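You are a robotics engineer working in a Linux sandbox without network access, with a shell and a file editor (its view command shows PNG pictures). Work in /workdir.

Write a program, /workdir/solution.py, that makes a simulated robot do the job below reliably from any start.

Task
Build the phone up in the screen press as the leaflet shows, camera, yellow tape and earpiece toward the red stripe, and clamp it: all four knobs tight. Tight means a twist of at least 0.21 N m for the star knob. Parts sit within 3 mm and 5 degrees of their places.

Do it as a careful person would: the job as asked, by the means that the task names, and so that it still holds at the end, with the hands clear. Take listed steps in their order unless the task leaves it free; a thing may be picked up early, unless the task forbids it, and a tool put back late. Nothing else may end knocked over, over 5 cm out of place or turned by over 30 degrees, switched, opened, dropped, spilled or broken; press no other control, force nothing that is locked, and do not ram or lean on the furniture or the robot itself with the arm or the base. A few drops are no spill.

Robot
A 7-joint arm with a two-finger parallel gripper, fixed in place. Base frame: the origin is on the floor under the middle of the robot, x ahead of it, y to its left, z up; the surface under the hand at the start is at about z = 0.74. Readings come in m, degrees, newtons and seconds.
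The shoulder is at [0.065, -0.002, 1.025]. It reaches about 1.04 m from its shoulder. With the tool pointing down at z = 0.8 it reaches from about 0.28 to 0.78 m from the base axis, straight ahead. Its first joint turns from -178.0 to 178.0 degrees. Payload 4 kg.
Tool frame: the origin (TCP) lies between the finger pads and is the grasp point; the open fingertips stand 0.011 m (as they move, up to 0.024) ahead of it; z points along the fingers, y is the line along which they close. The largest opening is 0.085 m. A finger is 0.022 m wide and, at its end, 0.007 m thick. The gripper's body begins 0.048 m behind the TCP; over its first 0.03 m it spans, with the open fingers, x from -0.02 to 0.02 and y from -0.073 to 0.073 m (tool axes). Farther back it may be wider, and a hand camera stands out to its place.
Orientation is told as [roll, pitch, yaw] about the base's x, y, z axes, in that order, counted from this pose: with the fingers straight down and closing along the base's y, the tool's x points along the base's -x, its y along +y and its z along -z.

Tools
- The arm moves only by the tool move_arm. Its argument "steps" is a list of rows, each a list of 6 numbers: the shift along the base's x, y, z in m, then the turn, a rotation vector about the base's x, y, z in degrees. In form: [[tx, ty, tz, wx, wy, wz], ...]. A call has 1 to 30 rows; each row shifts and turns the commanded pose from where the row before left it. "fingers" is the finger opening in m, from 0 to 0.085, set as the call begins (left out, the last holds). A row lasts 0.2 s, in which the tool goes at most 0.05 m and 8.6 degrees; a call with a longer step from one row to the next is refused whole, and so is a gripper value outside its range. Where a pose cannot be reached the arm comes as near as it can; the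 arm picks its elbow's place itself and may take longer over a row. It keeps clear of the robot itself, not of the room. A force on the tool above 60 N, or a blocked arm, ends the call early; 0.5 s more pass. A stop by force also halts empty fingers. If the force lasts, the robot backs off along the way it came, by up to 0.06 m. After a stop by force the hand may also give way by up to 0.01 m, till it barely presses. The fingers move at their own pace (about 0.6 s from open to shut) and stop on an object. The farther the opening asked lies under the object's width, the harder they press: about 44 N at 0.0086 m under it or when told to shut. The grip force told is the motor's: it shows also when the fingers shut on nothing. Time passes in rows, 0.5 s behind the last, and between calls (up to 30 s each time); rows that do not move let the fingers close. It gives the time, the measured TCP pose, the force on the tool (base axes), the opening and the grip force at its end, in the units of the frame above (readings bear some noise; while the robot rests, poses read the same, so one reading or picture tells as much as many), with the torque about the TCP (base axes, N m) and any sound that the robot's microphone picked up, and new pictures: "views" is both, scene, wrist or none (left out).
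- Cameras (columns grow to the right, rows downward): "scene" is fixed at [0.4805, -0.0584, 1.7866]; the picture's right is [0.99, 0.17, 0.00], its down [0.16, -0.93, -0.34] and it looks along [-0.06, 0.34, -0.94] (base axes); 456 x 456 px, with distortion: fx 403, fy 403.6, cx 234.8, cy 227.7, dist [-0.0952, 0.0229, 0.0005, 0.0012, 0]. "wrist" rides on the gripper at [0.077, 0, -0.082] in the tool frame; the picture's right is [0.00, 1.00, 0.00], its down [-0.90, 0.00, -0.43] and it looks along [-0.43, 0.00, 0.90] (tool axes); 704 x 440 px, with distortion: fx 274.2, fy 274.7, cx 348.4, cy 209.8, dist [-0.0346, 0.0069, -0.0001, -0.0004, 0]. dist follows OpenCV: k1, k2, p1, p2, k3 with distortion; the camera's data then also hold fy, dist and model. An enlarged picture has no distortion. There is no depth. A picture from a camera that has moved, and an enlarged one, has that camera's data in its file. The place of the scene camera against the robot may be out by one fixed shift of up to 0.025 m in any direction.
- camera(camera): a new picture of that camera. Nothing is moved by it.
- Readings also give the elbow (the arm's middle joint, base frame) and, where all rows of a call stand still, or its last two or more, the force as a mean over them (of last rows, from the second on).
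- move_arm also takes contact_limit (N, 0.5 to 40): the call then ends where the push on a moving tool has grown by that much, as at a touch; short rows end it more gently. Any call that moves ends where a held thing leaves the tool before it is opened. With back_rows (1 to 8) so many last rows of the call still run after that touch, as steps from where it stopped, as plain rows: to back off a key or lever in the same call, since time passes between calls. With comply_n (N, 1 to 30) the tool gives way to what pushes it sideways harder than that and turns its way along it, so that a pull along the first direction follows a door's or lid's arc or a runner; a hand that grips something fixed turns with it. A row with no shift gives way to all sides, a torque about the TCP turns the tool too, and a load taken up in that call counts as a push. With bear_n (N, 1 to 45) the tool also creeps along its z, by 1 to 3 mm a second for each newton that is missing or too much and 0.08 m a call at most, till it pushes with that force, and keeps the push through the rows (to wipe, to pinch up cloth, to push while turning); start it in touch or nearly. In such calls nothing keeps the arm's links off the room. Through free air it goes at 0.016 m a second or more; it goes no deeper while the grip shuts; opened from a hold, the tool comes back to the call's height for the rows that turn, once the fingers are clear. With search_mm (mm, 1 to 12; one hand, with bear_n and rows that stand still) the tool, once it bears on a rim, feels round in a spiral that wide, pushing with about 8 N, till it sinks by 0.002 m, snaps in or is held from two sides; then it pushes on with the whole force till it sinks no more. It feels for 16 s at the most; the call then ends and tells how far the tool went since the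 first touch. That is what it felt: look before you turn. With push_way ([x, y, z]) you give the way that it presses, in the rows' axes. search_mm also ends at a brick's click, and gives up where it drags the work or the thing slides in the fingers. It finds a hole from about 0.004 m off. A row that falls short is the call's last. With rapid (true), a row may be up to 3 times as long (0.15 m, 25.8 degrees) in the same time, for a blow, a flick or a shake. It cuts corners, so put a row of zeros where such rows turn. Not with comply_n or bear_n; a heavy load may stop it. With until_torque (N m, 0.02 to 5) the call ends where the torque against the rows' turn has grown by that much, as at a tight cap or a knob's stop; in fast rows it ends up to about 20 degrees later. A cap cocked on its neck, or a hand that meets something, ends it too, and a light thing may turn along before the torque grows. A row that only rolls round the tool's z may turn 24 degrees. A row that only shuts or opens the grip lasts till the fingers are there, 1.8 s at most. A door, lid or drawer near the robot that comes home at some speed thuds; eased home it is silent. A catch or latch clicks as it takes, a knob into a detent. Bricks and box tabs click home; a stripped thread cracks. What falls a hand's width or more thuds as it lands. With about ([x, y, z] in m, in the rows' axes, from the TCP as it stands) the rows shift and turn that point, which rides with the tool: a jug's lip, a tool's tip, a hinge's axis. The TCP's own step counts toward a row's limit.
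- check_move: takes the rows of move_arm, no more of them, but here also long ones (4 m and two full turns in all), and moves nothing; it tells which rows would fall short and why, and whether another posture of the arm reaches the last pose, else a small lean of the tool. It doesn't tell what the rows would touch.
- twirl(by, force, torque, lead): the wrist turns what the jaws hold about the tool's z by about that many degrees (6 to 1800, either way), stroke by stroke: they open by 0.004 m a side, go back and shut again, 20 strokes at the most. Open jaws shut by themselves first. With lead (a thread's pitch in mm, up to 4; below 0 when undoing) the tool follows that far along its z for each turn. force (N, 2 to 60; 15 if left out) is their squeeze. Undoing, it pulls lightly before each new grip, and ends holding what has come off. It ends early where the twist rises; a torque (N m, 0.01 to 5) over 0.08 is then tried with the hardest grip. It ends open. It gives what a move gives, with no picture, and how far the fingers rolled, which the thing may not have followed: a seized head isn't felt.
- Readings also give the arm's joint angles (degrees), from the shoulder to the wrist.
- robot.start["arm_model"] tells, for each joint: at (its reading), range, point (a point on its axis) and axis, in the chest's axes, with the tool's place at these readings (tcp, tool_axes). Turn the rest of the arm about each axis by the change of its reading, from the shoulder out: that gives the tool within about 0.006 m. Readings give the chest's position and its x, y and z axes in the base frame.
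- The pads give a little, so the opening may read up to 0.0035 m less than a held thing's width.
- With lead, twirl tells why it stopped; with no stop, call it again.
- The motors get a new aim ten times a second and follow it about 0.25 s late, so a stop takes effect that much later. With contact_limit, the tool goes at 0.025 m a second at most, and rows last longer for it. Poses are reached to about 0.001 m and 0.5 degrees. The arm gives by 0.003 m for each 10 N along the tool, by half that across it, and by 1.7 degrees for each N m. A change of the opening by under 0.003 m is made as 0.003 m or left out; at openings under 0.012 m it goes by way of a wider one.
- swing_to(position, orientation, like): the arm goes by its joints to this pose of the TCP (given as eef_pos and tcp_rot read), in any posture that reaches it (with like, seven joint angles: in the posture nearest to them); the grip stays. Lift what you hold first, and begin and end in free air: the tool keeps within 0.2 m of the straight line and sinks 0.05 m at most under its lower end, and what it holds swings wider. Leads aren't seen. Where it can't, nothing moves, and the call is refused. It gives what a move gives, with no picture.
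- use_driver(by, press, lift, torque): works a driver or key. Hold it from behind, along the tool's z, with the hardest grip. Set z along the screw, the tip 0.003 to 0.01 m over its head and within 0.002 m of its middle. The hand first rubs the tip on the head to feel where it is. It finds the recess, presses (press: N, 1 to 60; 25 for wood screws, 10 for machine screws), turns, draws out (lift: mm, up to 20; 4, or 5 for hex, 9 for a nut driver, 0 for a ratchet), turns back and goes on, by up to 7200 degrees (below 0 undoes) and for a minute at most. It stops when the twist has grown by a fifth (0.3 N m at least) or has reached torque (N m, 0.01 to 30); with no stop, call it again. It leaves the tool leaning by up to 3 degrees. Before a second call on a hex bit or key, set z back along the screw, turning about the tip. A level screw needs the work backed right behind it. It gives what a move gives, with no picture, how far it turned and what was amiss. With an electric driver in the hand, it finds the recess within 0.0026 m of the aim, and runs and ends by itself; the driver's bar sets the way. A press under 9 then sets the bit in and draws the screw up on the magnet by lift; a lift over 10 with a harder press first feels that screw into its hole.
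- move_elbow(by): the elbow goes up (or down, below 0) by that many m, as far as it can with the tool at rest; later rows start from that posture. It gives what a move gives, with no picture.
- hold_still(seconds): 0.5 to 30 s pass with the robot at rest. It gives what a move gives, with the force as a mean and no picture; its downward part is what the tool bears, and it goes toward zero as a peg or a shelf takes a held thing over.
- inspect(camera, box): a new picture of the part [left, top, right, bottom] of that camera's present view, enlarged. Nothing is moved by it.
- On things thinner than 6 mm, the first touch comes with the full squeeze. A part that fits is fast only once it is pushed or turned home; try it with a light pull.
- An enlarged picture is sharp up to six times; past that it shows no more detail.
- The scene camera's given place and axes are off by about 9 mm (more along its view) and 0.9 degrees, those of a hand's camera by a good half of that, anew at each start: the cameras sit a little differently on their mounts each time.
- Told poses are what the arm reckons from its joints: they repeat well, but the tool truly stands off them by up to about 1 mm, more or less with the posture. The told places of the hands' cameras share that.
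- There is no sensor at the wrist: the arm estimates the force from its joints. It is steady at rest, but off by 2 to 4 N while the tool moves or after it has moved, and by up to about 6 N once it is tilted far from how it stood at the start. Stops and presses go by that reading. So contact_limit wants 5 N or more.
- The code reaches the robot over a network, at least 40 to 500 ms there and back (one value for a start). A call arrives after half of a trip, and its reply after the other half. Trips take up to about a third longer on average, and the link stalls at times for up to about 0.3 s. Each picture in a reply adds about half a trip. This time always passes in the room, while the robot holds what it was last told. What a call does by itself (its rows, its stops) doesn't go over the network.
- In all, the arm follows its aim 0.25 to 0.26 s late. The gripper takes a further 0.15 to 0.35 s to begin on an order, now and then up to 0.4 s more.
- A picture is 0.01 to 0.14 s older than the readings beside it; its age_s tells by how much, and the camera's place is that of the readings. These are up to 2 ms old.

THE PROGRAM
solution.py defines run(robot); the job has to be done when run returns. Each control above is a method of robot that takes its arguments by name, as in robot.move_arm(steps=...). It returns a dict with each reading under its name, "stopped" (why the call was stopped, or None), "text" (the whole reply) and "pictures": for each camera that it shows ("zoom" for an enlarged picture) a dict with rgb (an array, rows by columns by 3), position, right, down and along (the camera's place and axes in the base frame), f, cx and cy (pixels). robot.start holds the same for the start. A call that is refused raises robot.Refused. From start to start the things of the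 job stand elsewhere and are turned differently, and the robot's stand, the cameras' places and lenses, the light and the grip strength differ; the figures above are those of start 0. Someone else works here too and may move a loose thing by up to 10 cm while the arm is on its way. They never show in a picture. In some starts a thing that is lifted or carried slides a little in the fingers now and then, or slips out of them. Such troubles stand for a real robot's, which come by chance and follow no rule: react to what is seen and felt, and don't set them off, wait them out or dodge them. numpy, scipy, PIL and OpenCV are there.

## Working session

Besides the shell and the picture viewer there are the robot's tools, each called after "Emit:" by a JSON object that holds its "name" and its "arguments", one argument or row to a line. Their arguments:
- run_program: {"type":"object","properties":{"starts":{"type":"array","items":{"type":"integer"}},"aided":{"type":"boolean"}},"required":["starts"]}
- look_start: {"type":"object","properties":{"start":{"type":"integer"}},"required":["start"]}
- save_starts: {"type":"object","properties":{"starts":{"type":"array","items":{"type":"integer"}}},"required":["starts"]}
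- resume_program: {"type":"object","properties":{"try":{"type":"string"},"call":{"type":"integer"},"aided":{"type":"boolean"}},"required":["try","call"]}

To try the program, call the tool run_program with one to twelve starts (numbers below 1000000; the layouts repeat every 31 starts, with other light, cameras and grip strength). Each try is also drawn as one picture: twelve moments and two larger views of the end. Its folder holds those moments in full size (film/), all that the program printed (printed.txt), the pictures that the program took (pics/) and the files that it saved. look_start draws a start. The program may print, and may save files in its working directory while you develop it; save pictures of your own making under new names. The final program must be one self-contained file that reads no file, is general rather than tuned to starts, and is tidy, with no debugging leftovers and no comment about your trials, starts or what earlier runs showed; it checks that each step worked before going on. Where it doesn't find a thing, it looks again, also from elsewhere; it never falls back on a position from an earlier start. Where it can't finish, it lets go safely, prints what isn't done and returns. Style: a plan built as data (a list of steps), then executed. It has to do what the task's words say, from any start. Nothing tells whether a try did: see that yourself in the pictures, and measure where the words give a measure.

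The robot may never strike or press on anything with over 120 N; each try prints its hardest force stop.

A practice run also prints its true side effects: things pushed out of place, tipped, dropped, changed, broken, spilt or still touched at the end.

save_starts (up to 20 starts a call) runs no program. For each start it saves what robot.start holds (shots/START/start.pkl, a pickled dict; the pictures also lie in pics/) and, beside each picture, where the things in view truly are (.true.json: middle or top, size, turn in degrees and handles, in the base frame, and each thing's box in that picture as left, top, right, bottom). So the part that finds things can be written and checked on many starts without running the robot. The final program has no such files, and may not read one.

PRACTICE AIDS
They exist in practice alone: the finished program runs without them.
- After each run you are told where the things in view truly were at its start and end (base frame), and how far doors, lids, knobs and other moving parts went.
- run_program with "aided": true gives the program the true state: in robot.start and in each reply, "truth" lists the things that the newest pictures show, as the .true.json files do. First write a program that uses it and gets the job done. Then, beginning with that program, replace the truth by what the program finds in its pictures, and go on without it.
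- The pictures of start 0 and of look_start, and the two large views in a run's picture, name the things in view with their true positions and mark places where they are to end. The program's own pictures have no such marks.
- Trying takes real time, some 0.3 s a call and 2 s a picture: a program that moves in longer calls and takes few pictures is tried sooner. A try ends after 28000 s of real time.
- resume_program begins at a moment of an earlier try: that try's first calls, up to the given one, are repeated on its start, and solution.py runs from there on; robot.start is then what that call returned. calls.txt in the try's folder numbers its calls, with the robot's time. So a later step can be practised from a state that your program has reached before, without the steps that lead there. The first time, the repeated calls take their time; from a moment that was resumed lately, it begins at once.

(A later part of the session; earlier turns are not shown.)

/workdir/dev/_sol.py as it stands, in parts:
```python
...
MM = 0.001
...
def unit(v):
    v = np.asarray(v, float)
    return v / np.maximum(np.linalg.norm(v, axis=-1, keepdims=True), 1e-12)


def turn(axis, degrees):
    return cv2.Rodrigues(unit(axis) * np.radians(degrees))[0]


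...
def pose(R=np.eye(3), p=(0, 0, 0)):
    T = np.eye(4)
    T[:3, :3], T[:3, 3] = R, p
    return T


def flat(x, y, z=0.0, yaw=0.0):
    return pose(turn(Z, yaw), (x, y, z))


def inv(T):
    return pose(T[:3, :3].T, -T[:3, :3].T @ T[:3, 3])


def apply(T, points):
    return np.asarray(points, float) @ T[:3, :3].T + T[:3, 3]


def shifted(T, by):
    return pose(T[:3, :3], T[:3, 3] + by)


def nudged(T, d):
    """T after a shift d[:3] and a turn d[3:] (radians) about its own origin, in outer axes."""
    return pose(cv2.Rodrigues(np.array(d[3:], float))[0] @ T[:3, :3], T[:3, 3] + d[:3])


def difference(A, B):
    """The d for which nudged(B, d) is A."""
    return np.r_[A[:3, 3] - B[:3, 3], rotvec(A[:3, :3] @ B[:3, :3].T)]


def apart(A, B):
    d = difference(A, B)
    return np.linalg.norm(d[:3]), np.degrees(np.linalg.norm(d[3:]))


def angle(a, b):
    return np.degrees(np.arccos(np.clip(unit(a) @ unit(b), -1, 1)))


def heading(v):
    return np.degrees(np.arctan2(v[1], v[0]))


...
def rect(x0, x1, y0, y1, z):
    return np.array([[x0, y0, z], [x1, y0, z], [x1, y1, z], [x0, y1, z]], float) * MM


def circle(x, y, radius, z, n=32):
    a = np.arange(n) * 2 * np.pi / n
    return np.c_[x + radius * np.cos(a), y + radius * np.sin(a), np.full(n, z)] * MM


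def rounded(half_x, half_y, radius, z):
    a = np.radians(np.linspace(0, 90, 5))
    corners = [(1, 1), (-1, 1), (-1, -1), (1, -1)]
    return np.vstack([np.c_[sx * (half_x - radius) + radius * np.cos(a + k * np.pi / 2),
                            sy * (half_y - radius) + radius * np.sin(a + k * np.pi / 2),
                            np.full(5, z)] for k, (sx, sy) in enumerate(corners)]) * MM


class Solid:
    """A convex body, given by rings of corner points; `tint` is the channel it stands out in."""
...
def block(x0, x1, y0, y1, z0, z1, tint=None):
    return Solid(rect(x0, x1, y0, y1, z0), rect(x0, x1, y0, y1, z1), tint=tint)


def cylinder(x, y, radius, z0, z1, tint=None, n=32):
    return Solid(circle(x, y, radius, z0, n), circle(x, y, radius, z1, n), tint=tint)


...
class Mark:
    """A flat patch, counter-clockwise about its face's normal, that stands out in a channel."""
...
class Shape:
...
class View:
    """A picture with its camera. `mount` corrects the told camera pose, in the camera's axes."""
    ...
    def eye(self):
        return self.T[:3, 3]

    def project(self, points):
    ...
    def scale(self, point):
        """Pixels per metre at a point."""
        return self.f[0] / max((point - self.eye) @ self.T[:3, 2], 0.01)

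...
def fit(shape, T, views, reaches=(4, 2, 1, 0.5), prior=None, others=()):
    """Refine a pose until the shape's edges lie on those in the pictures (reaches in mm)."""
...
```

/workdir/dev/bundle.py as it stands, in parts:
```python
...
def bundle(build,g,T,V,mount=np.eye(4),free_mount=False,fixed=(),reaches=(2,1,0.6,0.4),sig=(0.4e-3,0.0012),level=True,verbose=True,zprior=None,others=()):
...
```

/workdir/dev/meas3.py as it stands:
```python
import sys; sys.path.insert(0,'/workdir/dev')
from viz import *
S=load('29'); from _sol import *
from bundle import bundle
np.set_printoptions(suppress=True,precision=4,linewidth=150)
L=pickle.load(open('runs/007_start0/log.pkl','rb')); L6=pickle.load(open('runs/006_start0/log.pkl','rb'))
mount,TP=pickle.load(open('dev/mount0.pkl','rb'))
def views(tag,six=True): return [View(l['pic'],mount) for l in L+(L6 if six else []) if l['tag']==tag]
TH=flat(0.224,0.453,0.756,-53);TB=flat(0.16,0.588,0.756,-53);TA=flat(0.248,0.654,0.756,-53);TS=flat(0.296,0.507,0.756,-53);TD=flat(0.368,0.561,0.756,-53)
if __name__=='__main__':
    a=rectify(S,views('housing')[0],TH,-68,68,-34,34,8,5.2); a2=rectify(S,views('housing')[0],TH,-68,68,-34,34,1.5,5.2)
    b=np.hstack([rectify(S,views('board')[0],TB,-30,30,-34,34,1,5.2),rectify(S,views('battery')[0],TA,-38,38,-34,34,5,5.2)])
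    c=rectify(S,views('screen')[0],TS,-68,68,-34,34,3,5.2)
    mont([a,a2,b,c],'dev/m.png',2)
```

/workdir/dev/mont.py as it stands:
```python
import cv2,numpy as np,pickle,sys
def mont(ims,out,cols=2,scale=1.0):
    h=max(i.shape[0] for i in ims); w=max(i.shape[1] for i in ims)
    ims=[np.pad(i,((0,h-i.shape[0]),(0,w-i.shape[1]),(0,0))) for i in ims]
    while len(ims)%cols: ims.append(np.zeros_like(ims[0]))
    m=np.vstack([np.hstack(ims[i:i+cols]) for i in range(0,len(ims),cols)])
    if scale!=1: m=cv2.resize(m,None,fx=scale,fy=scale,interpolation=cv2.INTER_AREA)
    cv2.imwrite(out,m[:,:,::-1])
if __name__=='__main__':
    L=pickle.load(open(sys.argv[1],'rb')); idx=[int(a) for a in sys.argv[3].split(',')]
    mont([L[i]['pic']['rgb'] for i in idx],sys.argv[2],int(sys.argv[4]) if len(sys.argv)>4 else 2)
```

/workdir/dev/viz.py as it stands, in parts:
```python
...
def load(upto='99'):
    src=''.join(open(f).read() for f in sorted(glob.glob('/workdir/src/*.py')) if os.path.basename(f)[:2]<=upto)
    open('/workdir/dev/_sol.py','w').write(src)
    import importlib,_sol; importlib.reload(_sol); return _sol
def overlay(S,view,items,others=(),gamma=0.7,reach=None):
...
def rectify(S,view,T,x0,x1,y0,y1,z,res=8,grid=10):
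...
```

View /workdir/dev/m.png

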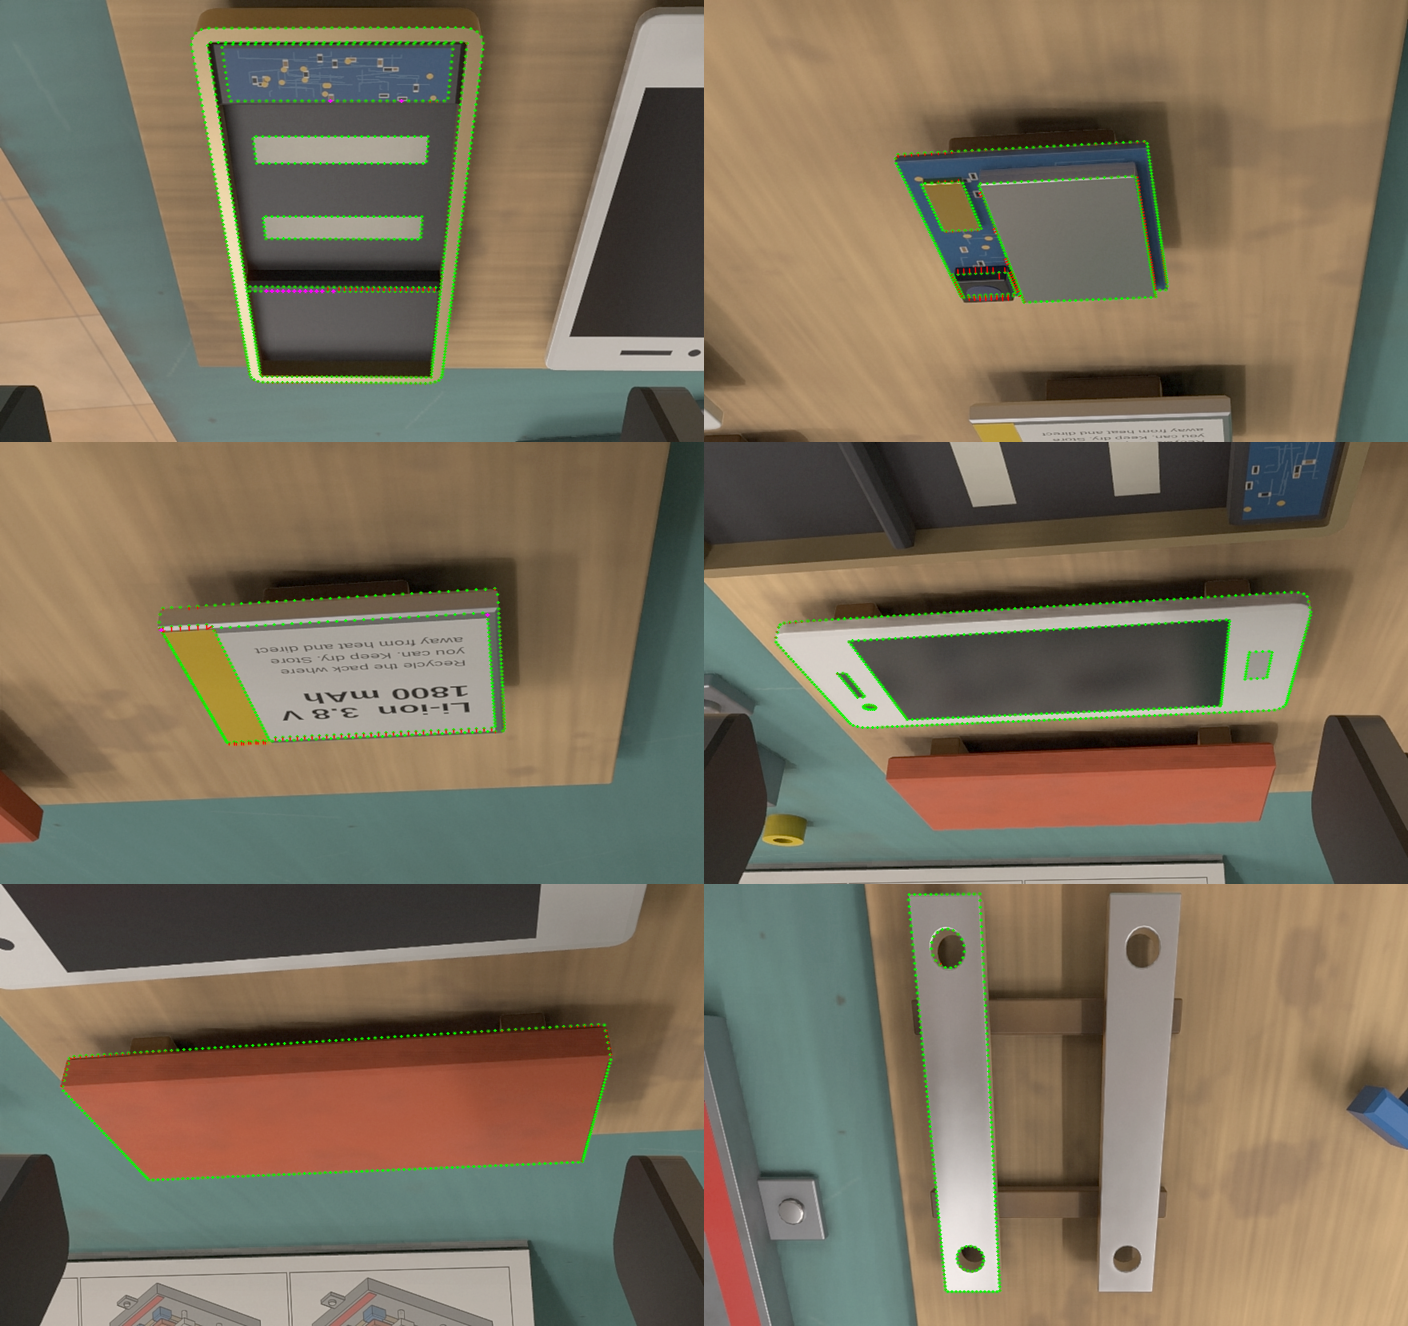

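```bash
cd /workdir; cat > dev/meas5.py <<'EOF'
from meas3 import *
ims=[]
def board(g):
    hx,hy,t,c0,c1,cy,cz,k0,k1,k2,k3,kz,m0,m1,m2,m3,mz=g
    return Shape([block(-hx,hx,-hy,hy,0,t,'blue'),block(c0,c1,-cy,cy,t,cz),block(k0,k1,k2,k3,t,kz),block(m0,m1,m2,m3,t,mz)],[Mark(rect(c0,c1,-cy,cy,cz),'any'),Mark(rect(k0,k1,k2,k3,kz),'any'),Mark(rect(m0,m1,m2,m3,mz),'any')],pitch=MM)
V=views('board'); g,T,_,D=bundle(board,[18.4,25,1.2,-16.4,6.5,22,4.2,7.9,16.9,11.5,20.5,4.2,9.4,15.4,-20,-4,2.4],flat(.1597,.587,.757,-53),V,mount,fixed=(1,),sig=(1e-3,.002),reaches=(.8,.5,.4,.3)); ims+=[overlay(S,V[2],[(board(g),T)],reach=1)]
def battery(g):
    hx,hy,t,l0,ly,y0,y1,yy,c=g
    return Shape([Solid(rect(-hx,hx,-hy,hy,0),rect(-hx,hx,-hy,hy,t-c),rect(-hx+c,hx-c,-hy+c,hy-c,t-.01),tint='any')],[Mark(rect(l0,y0,-ly,ly,t),'any',(0,2,3)),Mark(rect(y0,y1,-yy,yy,t),'yellow')])
V=views('battery',0); g,T,_,D=bundle(battery,[28.3,25,4.8,-26.4,23,19.3,28,24.6,.4],flat(.2472,.6534,.757,-53),V,mount,fixed=(1,8),sig=(1e-3,.002),reaches=(1,.8,.5,.4,.3)); ims+=[overlay(S,V[2],[(battery(g),T)],reach=1)]
def stop(g):
    a,b,h,c,p0,p1,pl,pc,cz=g
    def arm(x0,x1,y0,y1): return Solid(rect(x0,x1,y0,y1,0),rect(x0,x1,y0,y1,h-cz),rect(x0+c,x1-c,y0+c,y1-c,h),tint='blue')
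    return Shape([arm(0,a,0,b),arm(0,b,b,a),Solid(rect(p0,p1,p0,p1,0),rect(p0,p1,p0,p1,-pl+pc),rect(p0+pc,p1-pc,p0+pc,p1-pc,-pl),tint='blue')],pitch=.5*MM)
g0=[21,9,13,1.5,3,9,10,.8,2]
for tag,c,tilt in (('stop0',[.728,.164,.759],0),('stop43',[.44,.233,.746],43)):
    V=views(tag,0); best=None; sh=stop(g0)
    for yaw in range(0,360,15):
      for ax in ([X,Y] if tilt else [X]):
        R=turn(Z,yaw)@turn(ax,tilt*(1 if ax is Y else -1)); T=pose(R,np.array(c)-R@sh.middle)
        f=fit(sh,T,V[:3],(4,2,1,.6))
        if best is None or f.score>best.score: best=f
    print(best.score); g,T,_,D=bundle(stop,g0,best.T,V,mount,fixed=(0,),level=False,reaches=(1,.8,.5,.4,.3),sig=(1e-3,.002)); ims+=[overlay(S,V[k],[(stop(g),T)],reach=1) for k in (0,2)]
    print(T[:3,:3], apply(T,sh.middle), apply(T,stop(g).points)[:,2].min())
mont([i[60:400,100:600] for i in ims],'dev/m.png',3)
EOF
python3 dev/meas5.py
```

```text
g [18.27, 25.0, 1.52, -16.42, 6.48, 21.88, 4.09, 7.86, 16.74, 11.37, 20.34, 4.31, 9.37, 15.53, -19.94, -3.89, 2.58]
T [0.1599 0.587  0.7578] yaw -53.04 tilt 0.02 med px 0.22 inl 0.9
g [28.08, 25.0, 4.3, -26.24, 23.09, 18.93, 27.65, 24.35, 0.4]
T [0.2468 0.6537 0.7578] yaw -53.02 tilt 0.01 med px 0.22 inl 0.89
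0.6147798742138365
g [21.0, 8.98, 13.62, 1.65, 3.03, 8.86, 9.49, 1.18, 1.48]
T [0.7205 0.1496 0.7569] yaw 12.29 tilt 0.21 med px 0.25 inl 0.8
[[ 0.9771 -0.2128 -0.0032]
 [ 0.2128  0.9771  0.0019]
 [ 0.0028 -0.0025  1.    ]] [0.7285 0.1621 0.7584] 0.7473695792267349
0.3356940509915014
g [21.0, 8.96, 13.52, 1.29, 3.02, 9.17, 9.35, 1.16, 1.35]
T [0.4526 0.2316 0.7548] yaw 126.14 tilt 43.15 med px 0.25 inl 0.78
[[-0.5165 -0.5153 -0.6839]
 [ 0.7073 -0.7069 -0.0015]
 [-0.4827 -0.4845  0.7296]] [0.4408 0.2317 0.7457] 0.7399169494860156
```

View /workdir/dev/m.png

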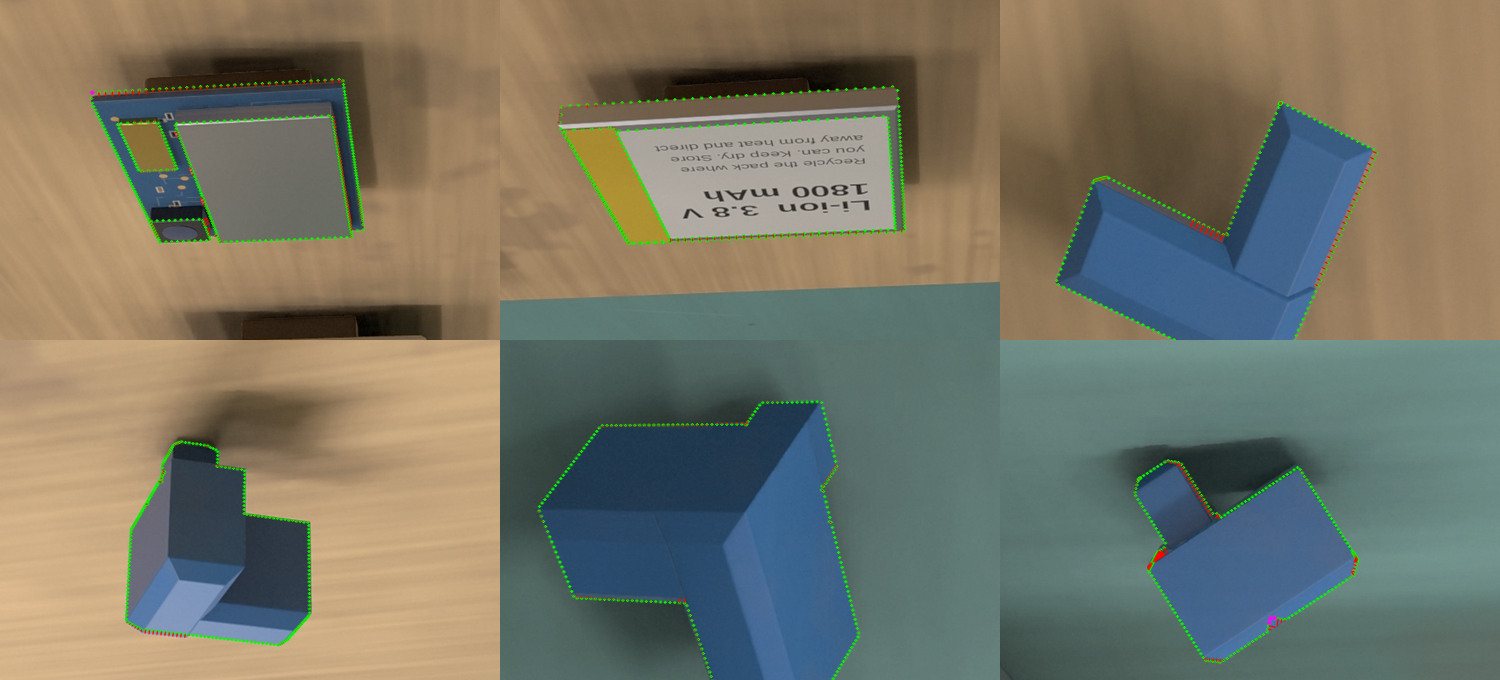

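```bash
cd /workdir
cat > dev/build.sh <<'EOF'
#!/bin/bash
cd /workdir; cat src/*.py "$@" > solution.py; python3 -m py_compile solution.py && wc -l solution.py
EOF
chmod +x dev/build.sh
cat > src/30_models.py <<'EOF'
# ---------------------------------------------------------------- the things, in mm

CORNERS = ((-1, -1), (1, -1), (1, 1), (-1, 1))
HOLES = [(65.5 * a, 32.5 * b) for a, b in CORNERS]
STUDS = [(32.0 * a, 47.0 * b) for a, b in CORNERS]
STUD_TOP, PRESS_HEIGHT, WOOD_HEIGHT, REST_HEIGHT = 47.5, 18.0, 8.0, 16.0

# The press has its origin in the middle of its top, and x toward the red stripe.
PRESS = Shape(
    [block(-95, 95, -66, 66, -PRESS_HEIGHT, 0)]
    + [cylinder(x, y, 4, 0, STUD_TOP - 1, n=12) for x, y in STUDS],
    [Mark(rect(x - 3.2, x + 3.2, y - 3.2, y + 3.2, 0), 'dark') for x, y in HOLES]
    + [Mark(rect(79, 91, -62, 62, 0.1), 'red'), Mark(rect(-95, 95, -66, 66, 0), 'any')]
    + [Mark(circle(x, y, 3.1, STUD_TOP, 16), 'any') for x, y in STUDS],
    pitch=2 * MM)


def _stop_arm(x0, x1, y0, y1):
    return Solid(rect(x0, x1, y0, y1, 0), rect(x0, x1, y0, y1, 12),
                 rect(x0 + 1.5, x1 - 1.5, y0 + 1.5, y1 - 1.5, 13.5), tint='blue')


# A corner stop has its origin at the root of its peg, and its arms along x and y.
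STOP = Shape(
    [_stop_arm(-6, 15, -6, 3), _stop_arm(-6, 3, 1.5, 15),
     Solid(rect(-3, 3, -3, 3, 0), rect(-3, 3, -3, 3, -8.3), rect(-1.8, 1.8, -1.8, 1.8, -9.5), tint='blue')],
    pitch=0.8 * MM)

# The other parts have their origin in the middle of their underside.
HOUSING = Shape(
    [block(-60, 60, -27, 27, 0, 2), block(-59, 59, 25.8, 29, 0, 8), block(-59, 59, -29, -25.8, 0, 8),
     block(58.8, 62, -26, 26, 0, 8), block(-62, -58.8, -26, 26, 0, 8),
     block(16.2, 20.4, -26, 26, 0, 6.5), block(-59, -42, -26, 26, 0, 6.9)],
    [Mark(rounded(62, 29, 4, 8), 'any'), Mark(rect(-58.8, 58.8, -25.8, 25.8, 8), 'any'),
     Mark(rect(-30.05, -21.85, -20, 20, 2.2), 'light'), Mark(rect(-4.05, 4.15, -20, 20, 2.2), 'light'),
     Mark(rect(-57.8, -43.7, -23.1, 23.1, 7.1), 'blue')], pitch=2 * MM)

BOARD = Shape(
    [block(-18.4, 18.4, -25, 25, 0, 1.2, 'blue'), block(-16.4, 6.5, -22, 22, 1.2, 3.9),
     block(7.9, 16.8, 11.4, 20.4, 1.2, 4), block(9.4, 15.5, -20, -4, 1.2, 2.3)],
    [Mark(rect(-16.4, 6.5, -22, 22, 3.9), '-blue'), Mark(rect(7.9, 16.8, 11.4, 20.4, 4), 'any'),
     Mark(rect(9.4, 15.5, -20, -4, 2.3), 'warm')], pitch=1.2 * MM)

BATTERY = Shape(
    [Solid(rect(-28.2, 28.2, -25, 25, 0.2), rect(-28.2, 28.2, -25, 25, 4.2),
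           rect(-27.8, 27.8, -24.6, 24.6, 4.55), tint='any')],
    [Mark(rect(-26.3, 19.1, -23.1, 23.1, 4.6), 'any', (0, 2, 3)),
     Mark(rect(19.1, 27.9, -24.5, 24.5, 4.6), 'yellow')])

SCREEN = Shape(
    [Solid(rounded(62, 29, 4, 0), rounded(62, 29, 4, 3.2), tint='any')],
    [Mark(rect(-44.5, 44.5, -24.3, 24.3, 3.3), 'dark'), Mark(rect(51.3, 53.5, -7.5, 7.5, 3.3), 'dark'),
     Mark(rect(-55.3, -49.9, -7.6, 7.6, 3.3), 'dark'), Mark(circle(52.4, 14.4, 1.7, 3.3, 16), 'dark')],
    pitch=2 * MM)

PAD = Shape([block(-62, 62, -29, 29, 0, 8.8, 'red')], pitch=2 * MM)

BAR = Shape(
    [block(-10, 10, -60, 60, 0, 10, 'any')],
    [Mark(rect(-10, 10, -60, 60, 10), 'any')] + [Mark(circle(0, y, 4.8, 10), 'any') for y in (-47, 47)])

SPACER = Shape(
    [cylinder(0, 0, 9.5, 0, 10, 'yellow')],
    [Mark(circle(0, 0, 4.6, 10), 'any'), Mark(circle(0, 0, 4.6, 0)[::-1], 'any')], pitch=0.8 * MM)


EOF
cat > src/40_hand.py <<'EOF'
# ---------------------------------------------------------------- the hand, and what is in its way

CAMERA_SIDE = np.array([0.077, 0, -0.082])
DOWN = np.diag([-1.0, 1.0, -1.0])


def fingertip(opening):
    """How far the fingertips stand ahead of the TCP; they move on an arc as they shut."""
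    return np.sqrt(0.0575 ** 2 - (opening / 2 - 0.0057) ** 2) - 0.033


@lru_cache(maxsize=None)
def _hand_solids(opening):
    face, tip = opening / 2, fingertip(opening * MM) / MM
    solids = []
    for side in (-1, 1):
        pad = [(face, tip), (face + 7.5, tip), (face + 7.5, tip - 38), (face, tip - 38)]
        links = [(face, tip - 36), (face + 12, tip - 36), (face + 33, tip - 43), (face + 35, tip - 51),
                 (72, -68), (72, -92), (min(face, 20), -92)]
        for outline, half in ((pad, 11), (links, 19)):
            solids.append(Solid(np.array([(x, side * y, z) for y, z in outline for x in (-half, half)]) * MM))
    return solids + [block(-20, 20, -40, 40, -92, -48)]


def hand_solids(opening):
    """Finger, links, finger, links and palm, in the tool's frame."""
    return _hand_solids(round(opening / MM * 2) / 2)


WRIST = [Solid(circle(0, 0, 30, -62, 12), circle(0, 0, 44, -80, 12), circle(0, 0, 46, -320, 12)),
         block(40, 104, -26, 26, -118, -68), block(-72, -30, -24, 24, -125, -72),
         block(30, 90, -50, 50, -175, -135)]


def skin(solid, pitch):
    """Points all over a solid's surface."""
    points = []
    for corners in solid.points[ConvexHull(solid.points).simplices]:
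        n = int(np.ceil(np.linalg.norm(corners - np.roll(corners, 1, 0), axis=1).max() / pitch))
        shares = np.array([(i, j, n - i - j) for i in range(n + 1) for j in range(n + 1 - i)]) / n
        points.append(shares @ corners)
    points = np.vstack([solid.points] + points)
    keep = np.unique(np.round(points / pitch), axis=0, return_index=True)[1]
    return np.vstack([solid.points, points[keep]])


@lru_cache(maxsize=None)
def _hand_skin(opening):
    pitches = [3 * MM, 7 * MM, 3 * MM, 7 * MM, 9 * MM]
    return np.vstack([skin(s, p) for s, p in zip(_hand_solids(opening), pitches)]
                     + [skin(s, 14 * MM) for s in WRIST])


def hand_skin(opening):
    return _hand_skin(round(opening / MM))


@dataclass
class Box:
    """An obstacle: a box about a pose, its upright edges rounded by `radius`."""
    T: np.ndarray
    half: np.ndarray
    radius: float = 0.0

    def distance(self, points):
        over = np.abs((points - self.T[:3, 3]) @ self.T[:3, :3]) - self.half
        a, b = over[:, 0] + self.radius, over[:, 1] + self.radius
        side = np.hypot(np.maximum(a, 0), np.maximum(b, 0)) + np.minimum(np.maximum(a, b), 0) - self.radius
        up = over[:, 2]
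        return np.hypot(np.maximum(side, 0), np.maximum(up, 0)) + np.minimum(np.maximum(side, up), 0)


def boxes(solids, T):
    """Obstacles for solids at a pose."""
    result = []
    for solid in solids:
        low, high = solid.points.min(0), solid.points.max(0)
        half = (high - low) / 2
        widest = np.linalg.norm(solid.points[:, :2] - (low + high)[:2] / 2, axis=1).max()
        radius = half[:2].min() if widest < 1.05 * half[:2].max() and half[:2].min() > 0.8 * widest else 0.0
        result.append(Box(T @ pose(p=(low + high) / 2), half, radius))
    return result


def clearance(points, obstacles, enough=0.02):
    """The least distance from the points to the obstacles, up to `enough`."""
    low, high, least = points.min(0), points.max(0), enough
    for box in obstacles:
        span = np.abs(box.T[:3, :3]) @ box.half + max(least, 0)
        a, b = box.T[:3, 3] - span, box.T[:3, 3] + span
        if (a < high).all() and (b > low).all():
            near = points[points[:, 2] < b[2]]
            least = min(least, box.distance(near).min())
    return least


EOF
cat > src/50_arm.py <<'EOF'
# ---------------------------------------------------------------- the arm

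class Chain:
    """The arm's kinematics, from the model that the robot gives."""

    def __init__(self, start):
        model = start['arm_model']
        chest = pose(Rotation.from_matrix(np.transpose(start['chest axes'])).as_matrix(), start['chest position'])
        self.at, self.range = np.array(model['at']), np.array(model['range'])
        self.points = apply(chest, model['point'])
        self.axes = unit(np.array(model['axis']) @ chest[:3, :3].T)
        self.tool = chest @ pose(Rotation.from_matrix(np.transpose(model['tool_axes'])).as_matrix(), model['tcp'])
        self.shoulder = np.r_[self.points[0, :2], self.points[1, 2]]
        joints = [self.points[1], self.points[3], self.points[5], self.tool[:3, 3]]
        self.upper, self.fore, self.hand = np.linalg.norm(np.diff(joints, axis=0), axis=1)

    def forward(self, joints):
        T = np.eye(4)
        for point, axis, change in zip(self.points, self.axes, joints - self.at):
            R = turn(axis, change)
            T = T @ pose(R, point - R @ point)
        return T @ self.tool

    def posture(self, T, spare=0.0):
        """Joint angles for a tool pose with the elbow up, or None where it is not reached with ease."""
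        wrist = T[:3, 3] - self.hand * T[:3, 2] - self.shoulder
        span, out = np.linalg.norm(wrist), np.hypot(*wrist[:2])
        if span > self.upper + self.fore - 0.006 - spare or out < 0.17:
            return None
        elbow = np.arccos((span ** 2 - self.upper ** 2 - self.fore ** 2) / (2 * self.upper * self.fore))
        lift = np.arctan2(out, wrist[2]) - np.arctan2(self.fore * np.sin(elbow), self.upper + self.fore * np.cos(elbow))
        base, lift, elbow = heading(wrist), np.degrees(lift), np.degrees(elbow)
        R = (turn(Z, base) @ turn(Y, lift + elbow)).T @ T[:3, :3] @ turn(Z, 180)
        bend = angle(R[:, 2], Z)
        joints = np.array([base, lift, 0, elbow, -heading(R[:, 2]), bend, -heading([-R[2, 0], R[2, 1]])])
        margin = np.array([5, 5, 5, 5, 40, 4, 8])
        inside = (joints > self.range[:, 0] + margin) & (joints < self.range[:, 1] - margin)
        return joints if inside.all() and bend > 14 else None


def tool_pose(reading):
    return pose(Rotation.from_euler('xyz', reading['tcp_rot'], degrees=True).as_matrix() @ DOWN, reading['eef_pos'])


def rows_between(A, B, step=0.04, spin=8.0):
    d = difference(B, A)
    row = np.r_[d[:3], np.degrees(d[3:])]
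    n = int(max(1, np.ceil(np.linalg.norm(row[:3]) / step), np.ceil(np.linalg.norm(row[3:]) / spin)))
    return [(row / n).tolist()] * n


REST = [0.0] * 6


class Arm:
    """Moves and pictures. `T` is the tool's measured pose and `aim` the commanded one."""

    def __init__(self, robot):
        self.robot, self.chain = robot, Chain(robot.start)
        self.note(robot.start)
        self.aim = self.T
        self.lens = View(robot.start['pictures']['wrist'])
        self.camera = inv(self.T) @ self.lens.told
        self.mount = np.eye(4)

    def note(self, reading):
        self.reading = reading
        self.T = tool_pose(reading)
        self.joints = np.array(reading['joint angles'])
        self.opening = reading['opening']
        self.force = np.array(reading['wrist_force'])
        return reading

    def rows(self, rows, **options):
        """Run rows; tells whether they ran to their end."""
        for first in range(0, len(rows), 30):
            some = rows[first:first + 30]
            self.note(self.robot.move_arm(steps=some, **options))
            for row in some:
                self.aim = nudged(self.aim, np.r_[row[:3], np.radians(row[3:])])
            shift, spin = apart(self.aim, self.T)
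            if self.reading['stopped'] or 'bear_n' in options or shift > 8 * MM or spin > 3:
                self.aim = self.T
                return False
        return True

    def line(self, T, step=0.04, **options):
        return self.rows(rows_between(self.aim, T, step) + [REST], **options)

    def shift(self, by, step=0.04, **options):
        return self.line(shifted(self.aim, by), step, **options)

    def fingers(self, opening):
        self.rows([REST] * 2, fingers=float(np.clip(opening, 0, 0.085)))
        for _ in range(4):
            before = self.opening
            self.rows([REST])
            if abs(self.opening - before) < 0.15 * MM:
                break

    def swing(self, T, joints):
        orientation = Rotation.from_matrix(T[:3, :3] @ DOWN).as_euler('xyz', degrees=True)
        self.note(self.robot.swing_to(position=T[:3, 3].tolist(), orientation=orientation.tolist(),
                                      like=joints.tolist()))
        arrived = not self.reading['stopped'] and apart(T, self.T)[0] < 8 * MM
        self.aim = T if arrived else self.T
        return arrived

    def settle(self, T, room=3 * MM, within=0.2 * MM, tries=4):
        """Come to a pose exactly. The joints stick, so each try comes in by the same short run."""
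        sideways = unit(np.cross(Z, T[:3, 3] - self.chain.shoulder))
        aim = T
        for _ in range(tries):
            away = nudged(aim, np.r_[room * (sideways + Z), -T[:3, 2] * np.radians(1.2)])
            if not self.rows(rows_between(self.aim, away) + [REST] + rows_between(away, aim) + [REST]):
                return False
            shift, spin = apart(T, self.T)
            if shift < within and spin < 0.2:
                break
            aim = nudged(aim, difference(T, self.T))
        return True

    def view(self, picture):
        return View(picture, self.mount, [(solid, self.T) for solid in hand_solids(self.opening)])

    def picture(self):
        return self.view(self.robot.camera(camera='wrist')['pictures']['wrist'])

    def zoom(self, points, border=0.006):
        """An enlarged picture from the hand that shows the points."""
        self.lens.T = self.T @ self.camera @ self.mount
        pixels = self.lens.project(points)
        extra = border * self.lens.scale(np.mean(points, 0))
        low, high = pixels.min(0) - extra, pixels.max(0) + extra
        size = self.lens.size
        half = size / 2 * np.clip(((high - low) / size).max(), 1 / 6, 0.99)
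        middle = np.clip((low + high) / 2, half, size - half)
        box = np.round(np.r_[middle - half, middle + half]).astype(int).tolist()
        return self.view(self.robot.inspect(camera='wrist', box=box)['pictures']['zoom'])

    def looking(self, target, distance, yaw, lean=0.0, off=0.0):
        """The tool pose that has the target at this distance, `off` degrees below the picture's middle."""
        R = turn(Z, yaw) @ turn(Y, lean) @ DOWN
        sight = R @ self.camera[:3, :3] @ [0, np.sin(np.radians(off)), np.cos(np.radians(off))]
        return pose(R, target - distance * sight - R @ self.camera[:3, 3])


EOF
cat > dev/t1.py <<'EOF'
import pickle
def run(robot):
    np.set_printoptions(suppress=True,precision=2,linewidth=150)
    a=Arm(robot); s=View(robot.start['pictures']['scene']); out=[]
    print(a.chain.posture(a.T),a.joints,a.chain.upper,a.chain.fore,a.chain.hand)
    def sw(T):
        q=a.chain.posture(T); t=a.reading['t']
        if q is None: print('no posture'); return False
        ok=a.swing(T,q); print(ok,'dt',round(a.reading['t']-t,1),q,a.joints-q,difference(a.T,T)*[1e3,1e3,1e3,57,57,57], apart(a.chain.forward(a.joints),a.T)[0]*1e3); return True
    P=np.array([0.58,-0.05,1.0]); az=heading(P-s.eye)
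    for yaw,w in ((az+90,0.021),(az-90,0.05)):
        sw(pose(turn(Z,yaw)@DOWN,P)); a.fingers(w)
        u,v=s.project(P+[0,0,0.09])
        r=robot.inspect(camera='scene',box=[int(u-85),int(v-85),int(u+85),int(v+85)])
        out.append(dict(pic=r['pictures']['zoom'],T=a.T,opening=a.opening))
    a.fingers(0.085)
    K=np.array([0.525,0.332,0.75])
    for yaw,lean,off,d in ((200,0,-25,.16),(-30,-30,10,.2),(-60,-30,10,.2),(140,0,0,.17),(90,-10,10,.19)):
        T=a.looking(K,d,yaw,lean,off)
        sw(shifted(T,Z*0.06)) and a.line(T)
        v=a.zoom(K+np.array([[-.016]*3,[.016]*3,[.016,-.016,0],[-.016,.016,0]]),0); out.append(dict(view=v)); a.shift(Z*0.06)
    out.append(dict(view=a.picture()))
    for p,yaw in (([0.5,0.18,0.85],-135),([0.42,0.22,0.85],-45),([0.65,0.0,0.85],100)):
        T=pose(turn(Z,yaw)@DOWN,p); sw(shifted(T,Z*0.05))
        for n in (1,2,3):
            a.settle(T,tries=n,within=0); print('settle',n,difference(a.T,T)*[1e3,1e3,1e3,57,57,57])
        for k in range(3):
            a.shift(-Z*0.005,step=0.0025); print('   down',difference(a.T,shifted(T,-Z*0.005*(k+1)))*[1e3,1e3,1e3,57,57,57])
    T=pose(turn(Z,-135)@DOWN,[0.72,-0.03,0.79]); sw(shifted(T,Z*0.06))
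    for w in (0.085,0.058,0.045,0.021,0.0):
        a.fingers(w); a.line(pose(T[:3,:3],[0.72,-0.03,0.748+fingertip(w)+0.006])); f0=a.force
        a.shift(-Z*0.012,step=0.001,contact_limit=5); print(w,a.opening,'tip',(a.T[2,3]-0.748)*1e3,fingertip(a.opening)*1e3,a.force-f0,a.reading['stopped'])
        a.rows([REST]*3); print('   ',(a.T[2,3]-0.748)*1e3,a.force-f0)
        z=a.T[2,3]; a.shift(Z*0.02); print('   up',(a.T[2,3]-z)*1e3)
    print(a.reading['text'])
    pickle.dump([{k:(v if k!='view' else dict(rgb=v.rgb,position=v.told[:3,3],right=v.told[:3,0],down=v.told[:3,1],along=v.told[:3,2],f=v.f[0],fy=v.f[1],cx=v.c[0],cy=v.c[1],dist=v.dist)) for k,v in o.items()} for o in out],open('log.pkl','wb'))
EOF
dev/build.sh dev/t1.py
```

```text
743 solution.py
```

Emit:
{"name": "run_program", "arguments": {
  "starts": [13]
}}

```text
start 13: the program ran to its end; ended at 186 s after 92 calls; force stops 0; side effects: none; picture: runs/009_start13/film.png
truly, at the start (base frame, m): gold phone housing middle [0.253, 0.294, 0.76], turned -44.0 degrees; blue logic board middle [0.169, 0.418, 0.758], turned -44.0 degrees; flat phone battery middle [0.245, 0.497, 0.758], turned -44.0 degrees; new phone screen middle [0.316, 0.359, 0.758], turned -44.0 degrees; orange pressure pad middle [0.378, 0.423, 0.76], turned -44.0 degrees; blue corner stop middle [0.32, 0.111, 0.751], turned 6.0 degrees; blue corner stop middle [0.807, 0.027, 0.759], turned 161.0 degrees; blue corner stop middle [0.476, 0.041, 0.751], turned -43.0 degrees; blue corner stop middle [0.586, -0.134, 0.746], turned -163.0 degrees; clamp bar middle [0.624, 0.119, 0.761], turned -45.0 degrees; clamp bar middle [0.663, 0.079, 0.761], turned -45.0 degrees; yellow spacer middle [0.615, -0.052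, 0.753], turned 50.0 degrees; yellow spacer middle [0.677, -0.012, 0.753], turned 140.0 degrees; yellow spacer middle [0.452, 0.07, 0.745], turned 128.0 degrees; yellow spacer middle [0.469, -0.005, 0.749], turned -78.0 degrees; star knob middle [0.525, 0.332, 0.75], turned 121.0 degrees
truly, at the end (base frame, m): gold phone housing middle [0.253, 0.294, 0.76], turned -44.0 degrees; blue logic board middle [0.169, 0.418, 0.758], turned -44.0 degrees; flat phone battery middle [0.245, 0.497, 0.758], turned -44.0 degrees; new phone screen middle [0.316, 0.359, 0.758], turned -44.0 degrees; orange pressure pad middle [0.378, 0.423, 0.76], turned -44.0 degrees; blue corner stop middle [0.32, 0.111, 0.751], turned 6.0 degrees; blue corner stop middle [0.807, 0.027, 0.759], turned 161.0 degrees; blue corner stop middle [0.476, 0.041, 0.751], turned -43.0 degrees; blue corner stop middle [0.586, -0.134, 0.746], turned -163.0 degrees; clamp bar middle [0.624, 0.119, 0.761], turned -45.0 degrees; clamp bar middle [0.663, 0.079, 0.761], turned -45.0 degrees; yellow spacer middle [0.615, -0.052, 0.753], turned 50.0 degrees; yellow spacer middle [0.676, -0.011, 0.753], turned 141.0 degrees; yellow spacer middle [0.452, 0.07, 0.745], turned 128.0 degrees; yellow spacer middle [0.469, -0.005, 0.749], turned -77.0 degrees; star knob middle [0.525, 0.332, 0.75], turned 121.0 degrees
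0.5   0.2  -0.14 -0.28  0.  ]
   down [ 0.4   0.6   0.2  -0.14 -0.28  0.  ]
True dt 10.1 [  0.02  44.87   0.    66.24  -0.    68.88 -80.02] [ 0.38  0.03  1.4   0.16 -1.3  -0.18  1.22] [ 0.5   0.1  -0.7   0.21 -0.06  0.2 ] 0.9644048665565712
settle 1 [ 0.   -0.3   0.    0.16  0.23  0.  ]
settle 2 [-0.1  -0.2   0.5  -0.14 -0.33  0.1 ]
settle 3 [-0.2 -0.4 -0.1  0.   0.  -0.1]
   down [-0.1 -0.2 -0.6  0.   0.  -0.1]
   down [-0.2 -0.4  0.   0.   0.  -0.1]
   down [ 0.   -0.4  -0.6  -0.02  0.1  -0.1 ]
True dt 7.3 [-2.58 58.39  0.   47.42 -0.   74.19 47.58] [-0.32  0.01 -0.7   0.08  0.8   0.01 -0.28] [-0.2   0.2   0.1  -0.21  0.07  0.1 ] 1.0056064563378333
0.085 0.0851 tip 20.000000000000018 11.139862935899567 [-1.4  1.7 -2.5] stopped in row 6: the force on the tool changed by as much as was asked; the commanded pose now lies on the row's line, as far along as the tool got
    20.299999999999983 [-0.9  0.3 -4.2]
   up 19.199999999999996
0.058 0.0584 tip 19.299999999999983 19.478567053607705 [-2.3  0.8  0.9] stopped in row 11: the force on the tool changed by as much as was asked; the commanded pose now lies on the row's line, as far along as the tool got
    19.299999999999983 [-2.3  0.6  0.2]
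   up 20.10000000000001
0.045 0.0451 tip 21.399999999999974 21.975699177000013 [-0.5 -2.2  1.8] stopped in row 9: the force on the tool changed by as much as was asked; the commanded pose now lies on the row's line, as far along as the tool got
    21.399999999999974 [-0.4 -2.3  1.5]
   up 20.500000000000075
0.021 0.0213 tip 23.900000000000034 24.28653855837338 [0.7 1.4 0.5] stopped in row 12: the force on the tool changed by as much as was asked; the commanded pose now lies on the row's line, as far along as the tool got
    23.900000000000034 [ 1.1  1.5 -0.1]
   up 19.399999999999974
0.0 0.0 tip 23.599999999999955 24.2167807552994 [ 0.7 -1.6  2. ] stopped in row 11: the force on the tool changed by as much as was asked; the commanded pose now lies on the row's line, as far along as the tool got
    23.599999999999955 [ 1.1 -1.5  1.5]
   up 20.700000000000053
t: 186.3
eef_pos: [0.7197, -0.0301, 0.7923]
tcp_rot: [0.0, 0.0, -134.9]
wrist_force: [-0.2, -0.5, 1.7]
wrist_torque: [0.24, 0.11, 0.02]
opening: 0.0
gripper_force: 25.1
joint angles: [-3.2, 61.8, -1.4, 51.1, 1.4, 67.1, 47.1]
elbow: [0.43, -0.026, 1.224]
joints allow a turn about the tool's z of: [240.0, -140.0]
chest position: [-0.0002, -0.0002, 1.0246]
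chest axes: [[1.0, 0.0, 0.0], [0.0, 1.0, 0.0], [0.0, 0.0, 1.0]]
```

```bash
cd /workdir; ls src dev runs; head -32 runs/009_start13/printed.txt; cat > dev/grip2.py <<'EOF'
import sys; sys.path.insert(0,'/workdir/dev')
from viz import *
S=load('59'); from _sol import *
L=pickle.load(open('runs/009_start13/log.pkl','rb'))
ims=[]
for l in L[:2]:
    v=View(l['pic']); im=np.ascontiguousarray((255*(v.rgb/255.)**0.6).astype('u1'))
    for s in hand_solids(l['opening'])+WRIST:
        px=v.project(apply(l['T'],s.points)); cv2.polylines(im,[cv2.convexHull(np.int32(px))],True,(255,255,0),1)
    ims.append(im)
mont(ims,'dev/m.png',2)
mont([l['view']['rgb'] for l in L[2:]],'dev/m2.png',3,0.7)
EOF
python3 dev/grip2.py
```

```text
dev:
_sol.py
base.py
build.sh
bundle.py
grip1.py
leaf1.png
leaf2.png
leaf3.png
m.png
m2.png
meas1.py
meas2.py
meas3.py
meas4.py
meas5.py
mont.py
mount0.pkl
scenes_a.png
scenes_b.png
scenes_c.png
t1.py
viz.py
wr_a.png

runs:
002_start1
003_start0
004_start0
005_start0
006_start0
007_start0
008_start13
009_start13

src:
00_head.py
10_geometry.py
20_vision.py
30_models.py
40_hand.py
50_arm.py
[ -13.6    25.53    0.     80.55   -0.     73.92 -166.4 ] [  12.7   29.1   43.    81.7  -19.9   77.  -148.8] 0.42075833919246325 0.3144509818715788 0.30950006462034857
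True dt 9.8 [-5.47 31.09  0.   72.78 -0.   76.13 29.41] [-0.83  0.11 -1.3  -0.08  0.7   0.07 -0.31] [-0.3   0.   -0.3  -0.04  0.09  0.05] 0.4883508053126793
True dt 10.2 [  -5.47   31.09    0.     72.78   -0.     76.13 -150.59] [ 1.87 -0.09  3.5   0.22 -1.9  -0.13  1.89] [-0.3   0.1  -0.2   0.    0.    0.25] 0.3207941575635135
True dt 7.6 [ 37.88  34.36   0.    89.35  -0.    56.28 -17.88] [-0.28  0.04 -0.1  -0.05  0.    0.12 -0.02] [-0.21  0.02  0.11  0.03  0.22 -0.2 ] 0.4252195274496251
True dt 5.2 [59.12 42.35  0.   88.84 37.71 54.82 67.  ] [ 0.18  0.15  0.4  -0.14 -0.31  0.08  0.3 ] [ 0.01 -0.17 -0.16 -0.2  -0.   -0.1 ] 0.7900191830587203
True dt 2.2 [56.53 56.16  0.   58.34 26.93 81.03 55.51] [ 0.07 -0.16  0.2   0.26 -0.13 -0.33 -0.01] [ 0.2   0.5   0.14  0.09 -0.15  0.  ] 1.0945405403722508
True dt 7.5 [ 35.93  43.39   0.    72.94  -0.    63.67 -75.93] [ 0.57  0.01  1.6   0.06 -1.4   0.03  1.23] [-0.27  0.03 -0.05  0.13  0.15  0.1 ] 0.8129466921121241
True dt 2.6 [  26.61   38.09    0.     85.77  -11.34   52.17 -109.96] [-0.21 -0.09 -0.2   0.23  0.24 -0.37 -0.14] [ 0.1   0.12 -0.14 -0.   -0.2  -0.13] 0.2532254689074637
True dt 8.0 [22.26 30.8   0.   93.35 -0.   55.85 22.74] [-0.86 -0.1  -1.1   0.35  0.8  -0.45 -0.84] [-0.6  -0.1  -0.3  -0.07 -0.21 -0.3 ] 0.5128052726303857
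settle 1 [ 0.2   0.1  -0.2  -0.07 -0.21  0.2 ]
settle 2 [ 0.1  -0.8   0.4   0.14  0.42 -0.3 ]
settle 3 [ 0.1   0.2   0.2  -0.07 -0.35  0.2 ]
   down [-0.3   0.   -0.1  -0.14 -0.28  0.2 ]
   down [ 0.    0.1  -0.1  -0.14 -0.28  0.2 ]
   down [-0.1   0.2  -0.4  -0.14 -0.28  0.2 ]
True dt 5.1 [ 31.44  24.87   0.   103.88  -0.    51.25 103.56] [ 0.56 -0.17  0.7   0.22 -0.1  -0.25  0.14] [-0.3  -0.1   0.2  -0.14 -0.28 -0.1 ] 0.4769294418227183
settle 1 [-0.6  -0.2  -0.1   0.14  0.    0.2 ]
settle 2 [-0.3   0.1  -0.1  -0.35  0.07 -0.4 ]
settle 3 [ 0.1   0.2   0.4  -0.14 -0.28  0.  ]
   down [ 0.2   0.6   0.1  -0.14 -0.28  0.  ]
   down [ 0.    0.5   0.2  -0.14 -0.28  0.  ]
   down [ 0.4   0.6   0.2  -0.14 -0.28  0.  ]
True dt 10.1 [  0.02  44.87   0.    66.24  -0.    68.88 -80.02] [ 0.38  0.03  1.4   0.16 -1.3  -0.18  1.22] [ 0.5   0.1  -0.7   0.21 -0.06  0.2 ] 0.9644048665565712
settle 1 [ 0.   -0.3   0.    0.16  0.23  0.  ]
settle 2 [-0.1  -0.2   0.5  -0.14 -0.33  0.1 ]
settle 3 [-0.2 -0.4 -0.1  0.   0.  -0.1]
   down [-0.1 -0.2 -0.6  0.   0.  -0.1]
   down [-0.2 -0.4  0.   0.   0.  -0.1]
   down [ 0.   -0.4  -0.6  -0.02  0.1  -0.1 ]
True dt 7.3 [-2.58 58.39  0.   47.42 -0.   74.19 47.58] [-0.32  0.01 -0.7   0.08  0.8   0.01 -0.28] [-0.2   0.2   0.1  -0.21  0.07  0.1 ] 1.0056064563378333
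0.085 0.0851 tip 20.000000000000018 11.139862935899567 [-1.4  1.7 -2.5] stopped in row 6: the force on the tool changed by as much as was asked; the commanded pose now lies on the row's line, as far along as the tool got
    20.299999999999983 [-0.9  0.3 -4.2]
```

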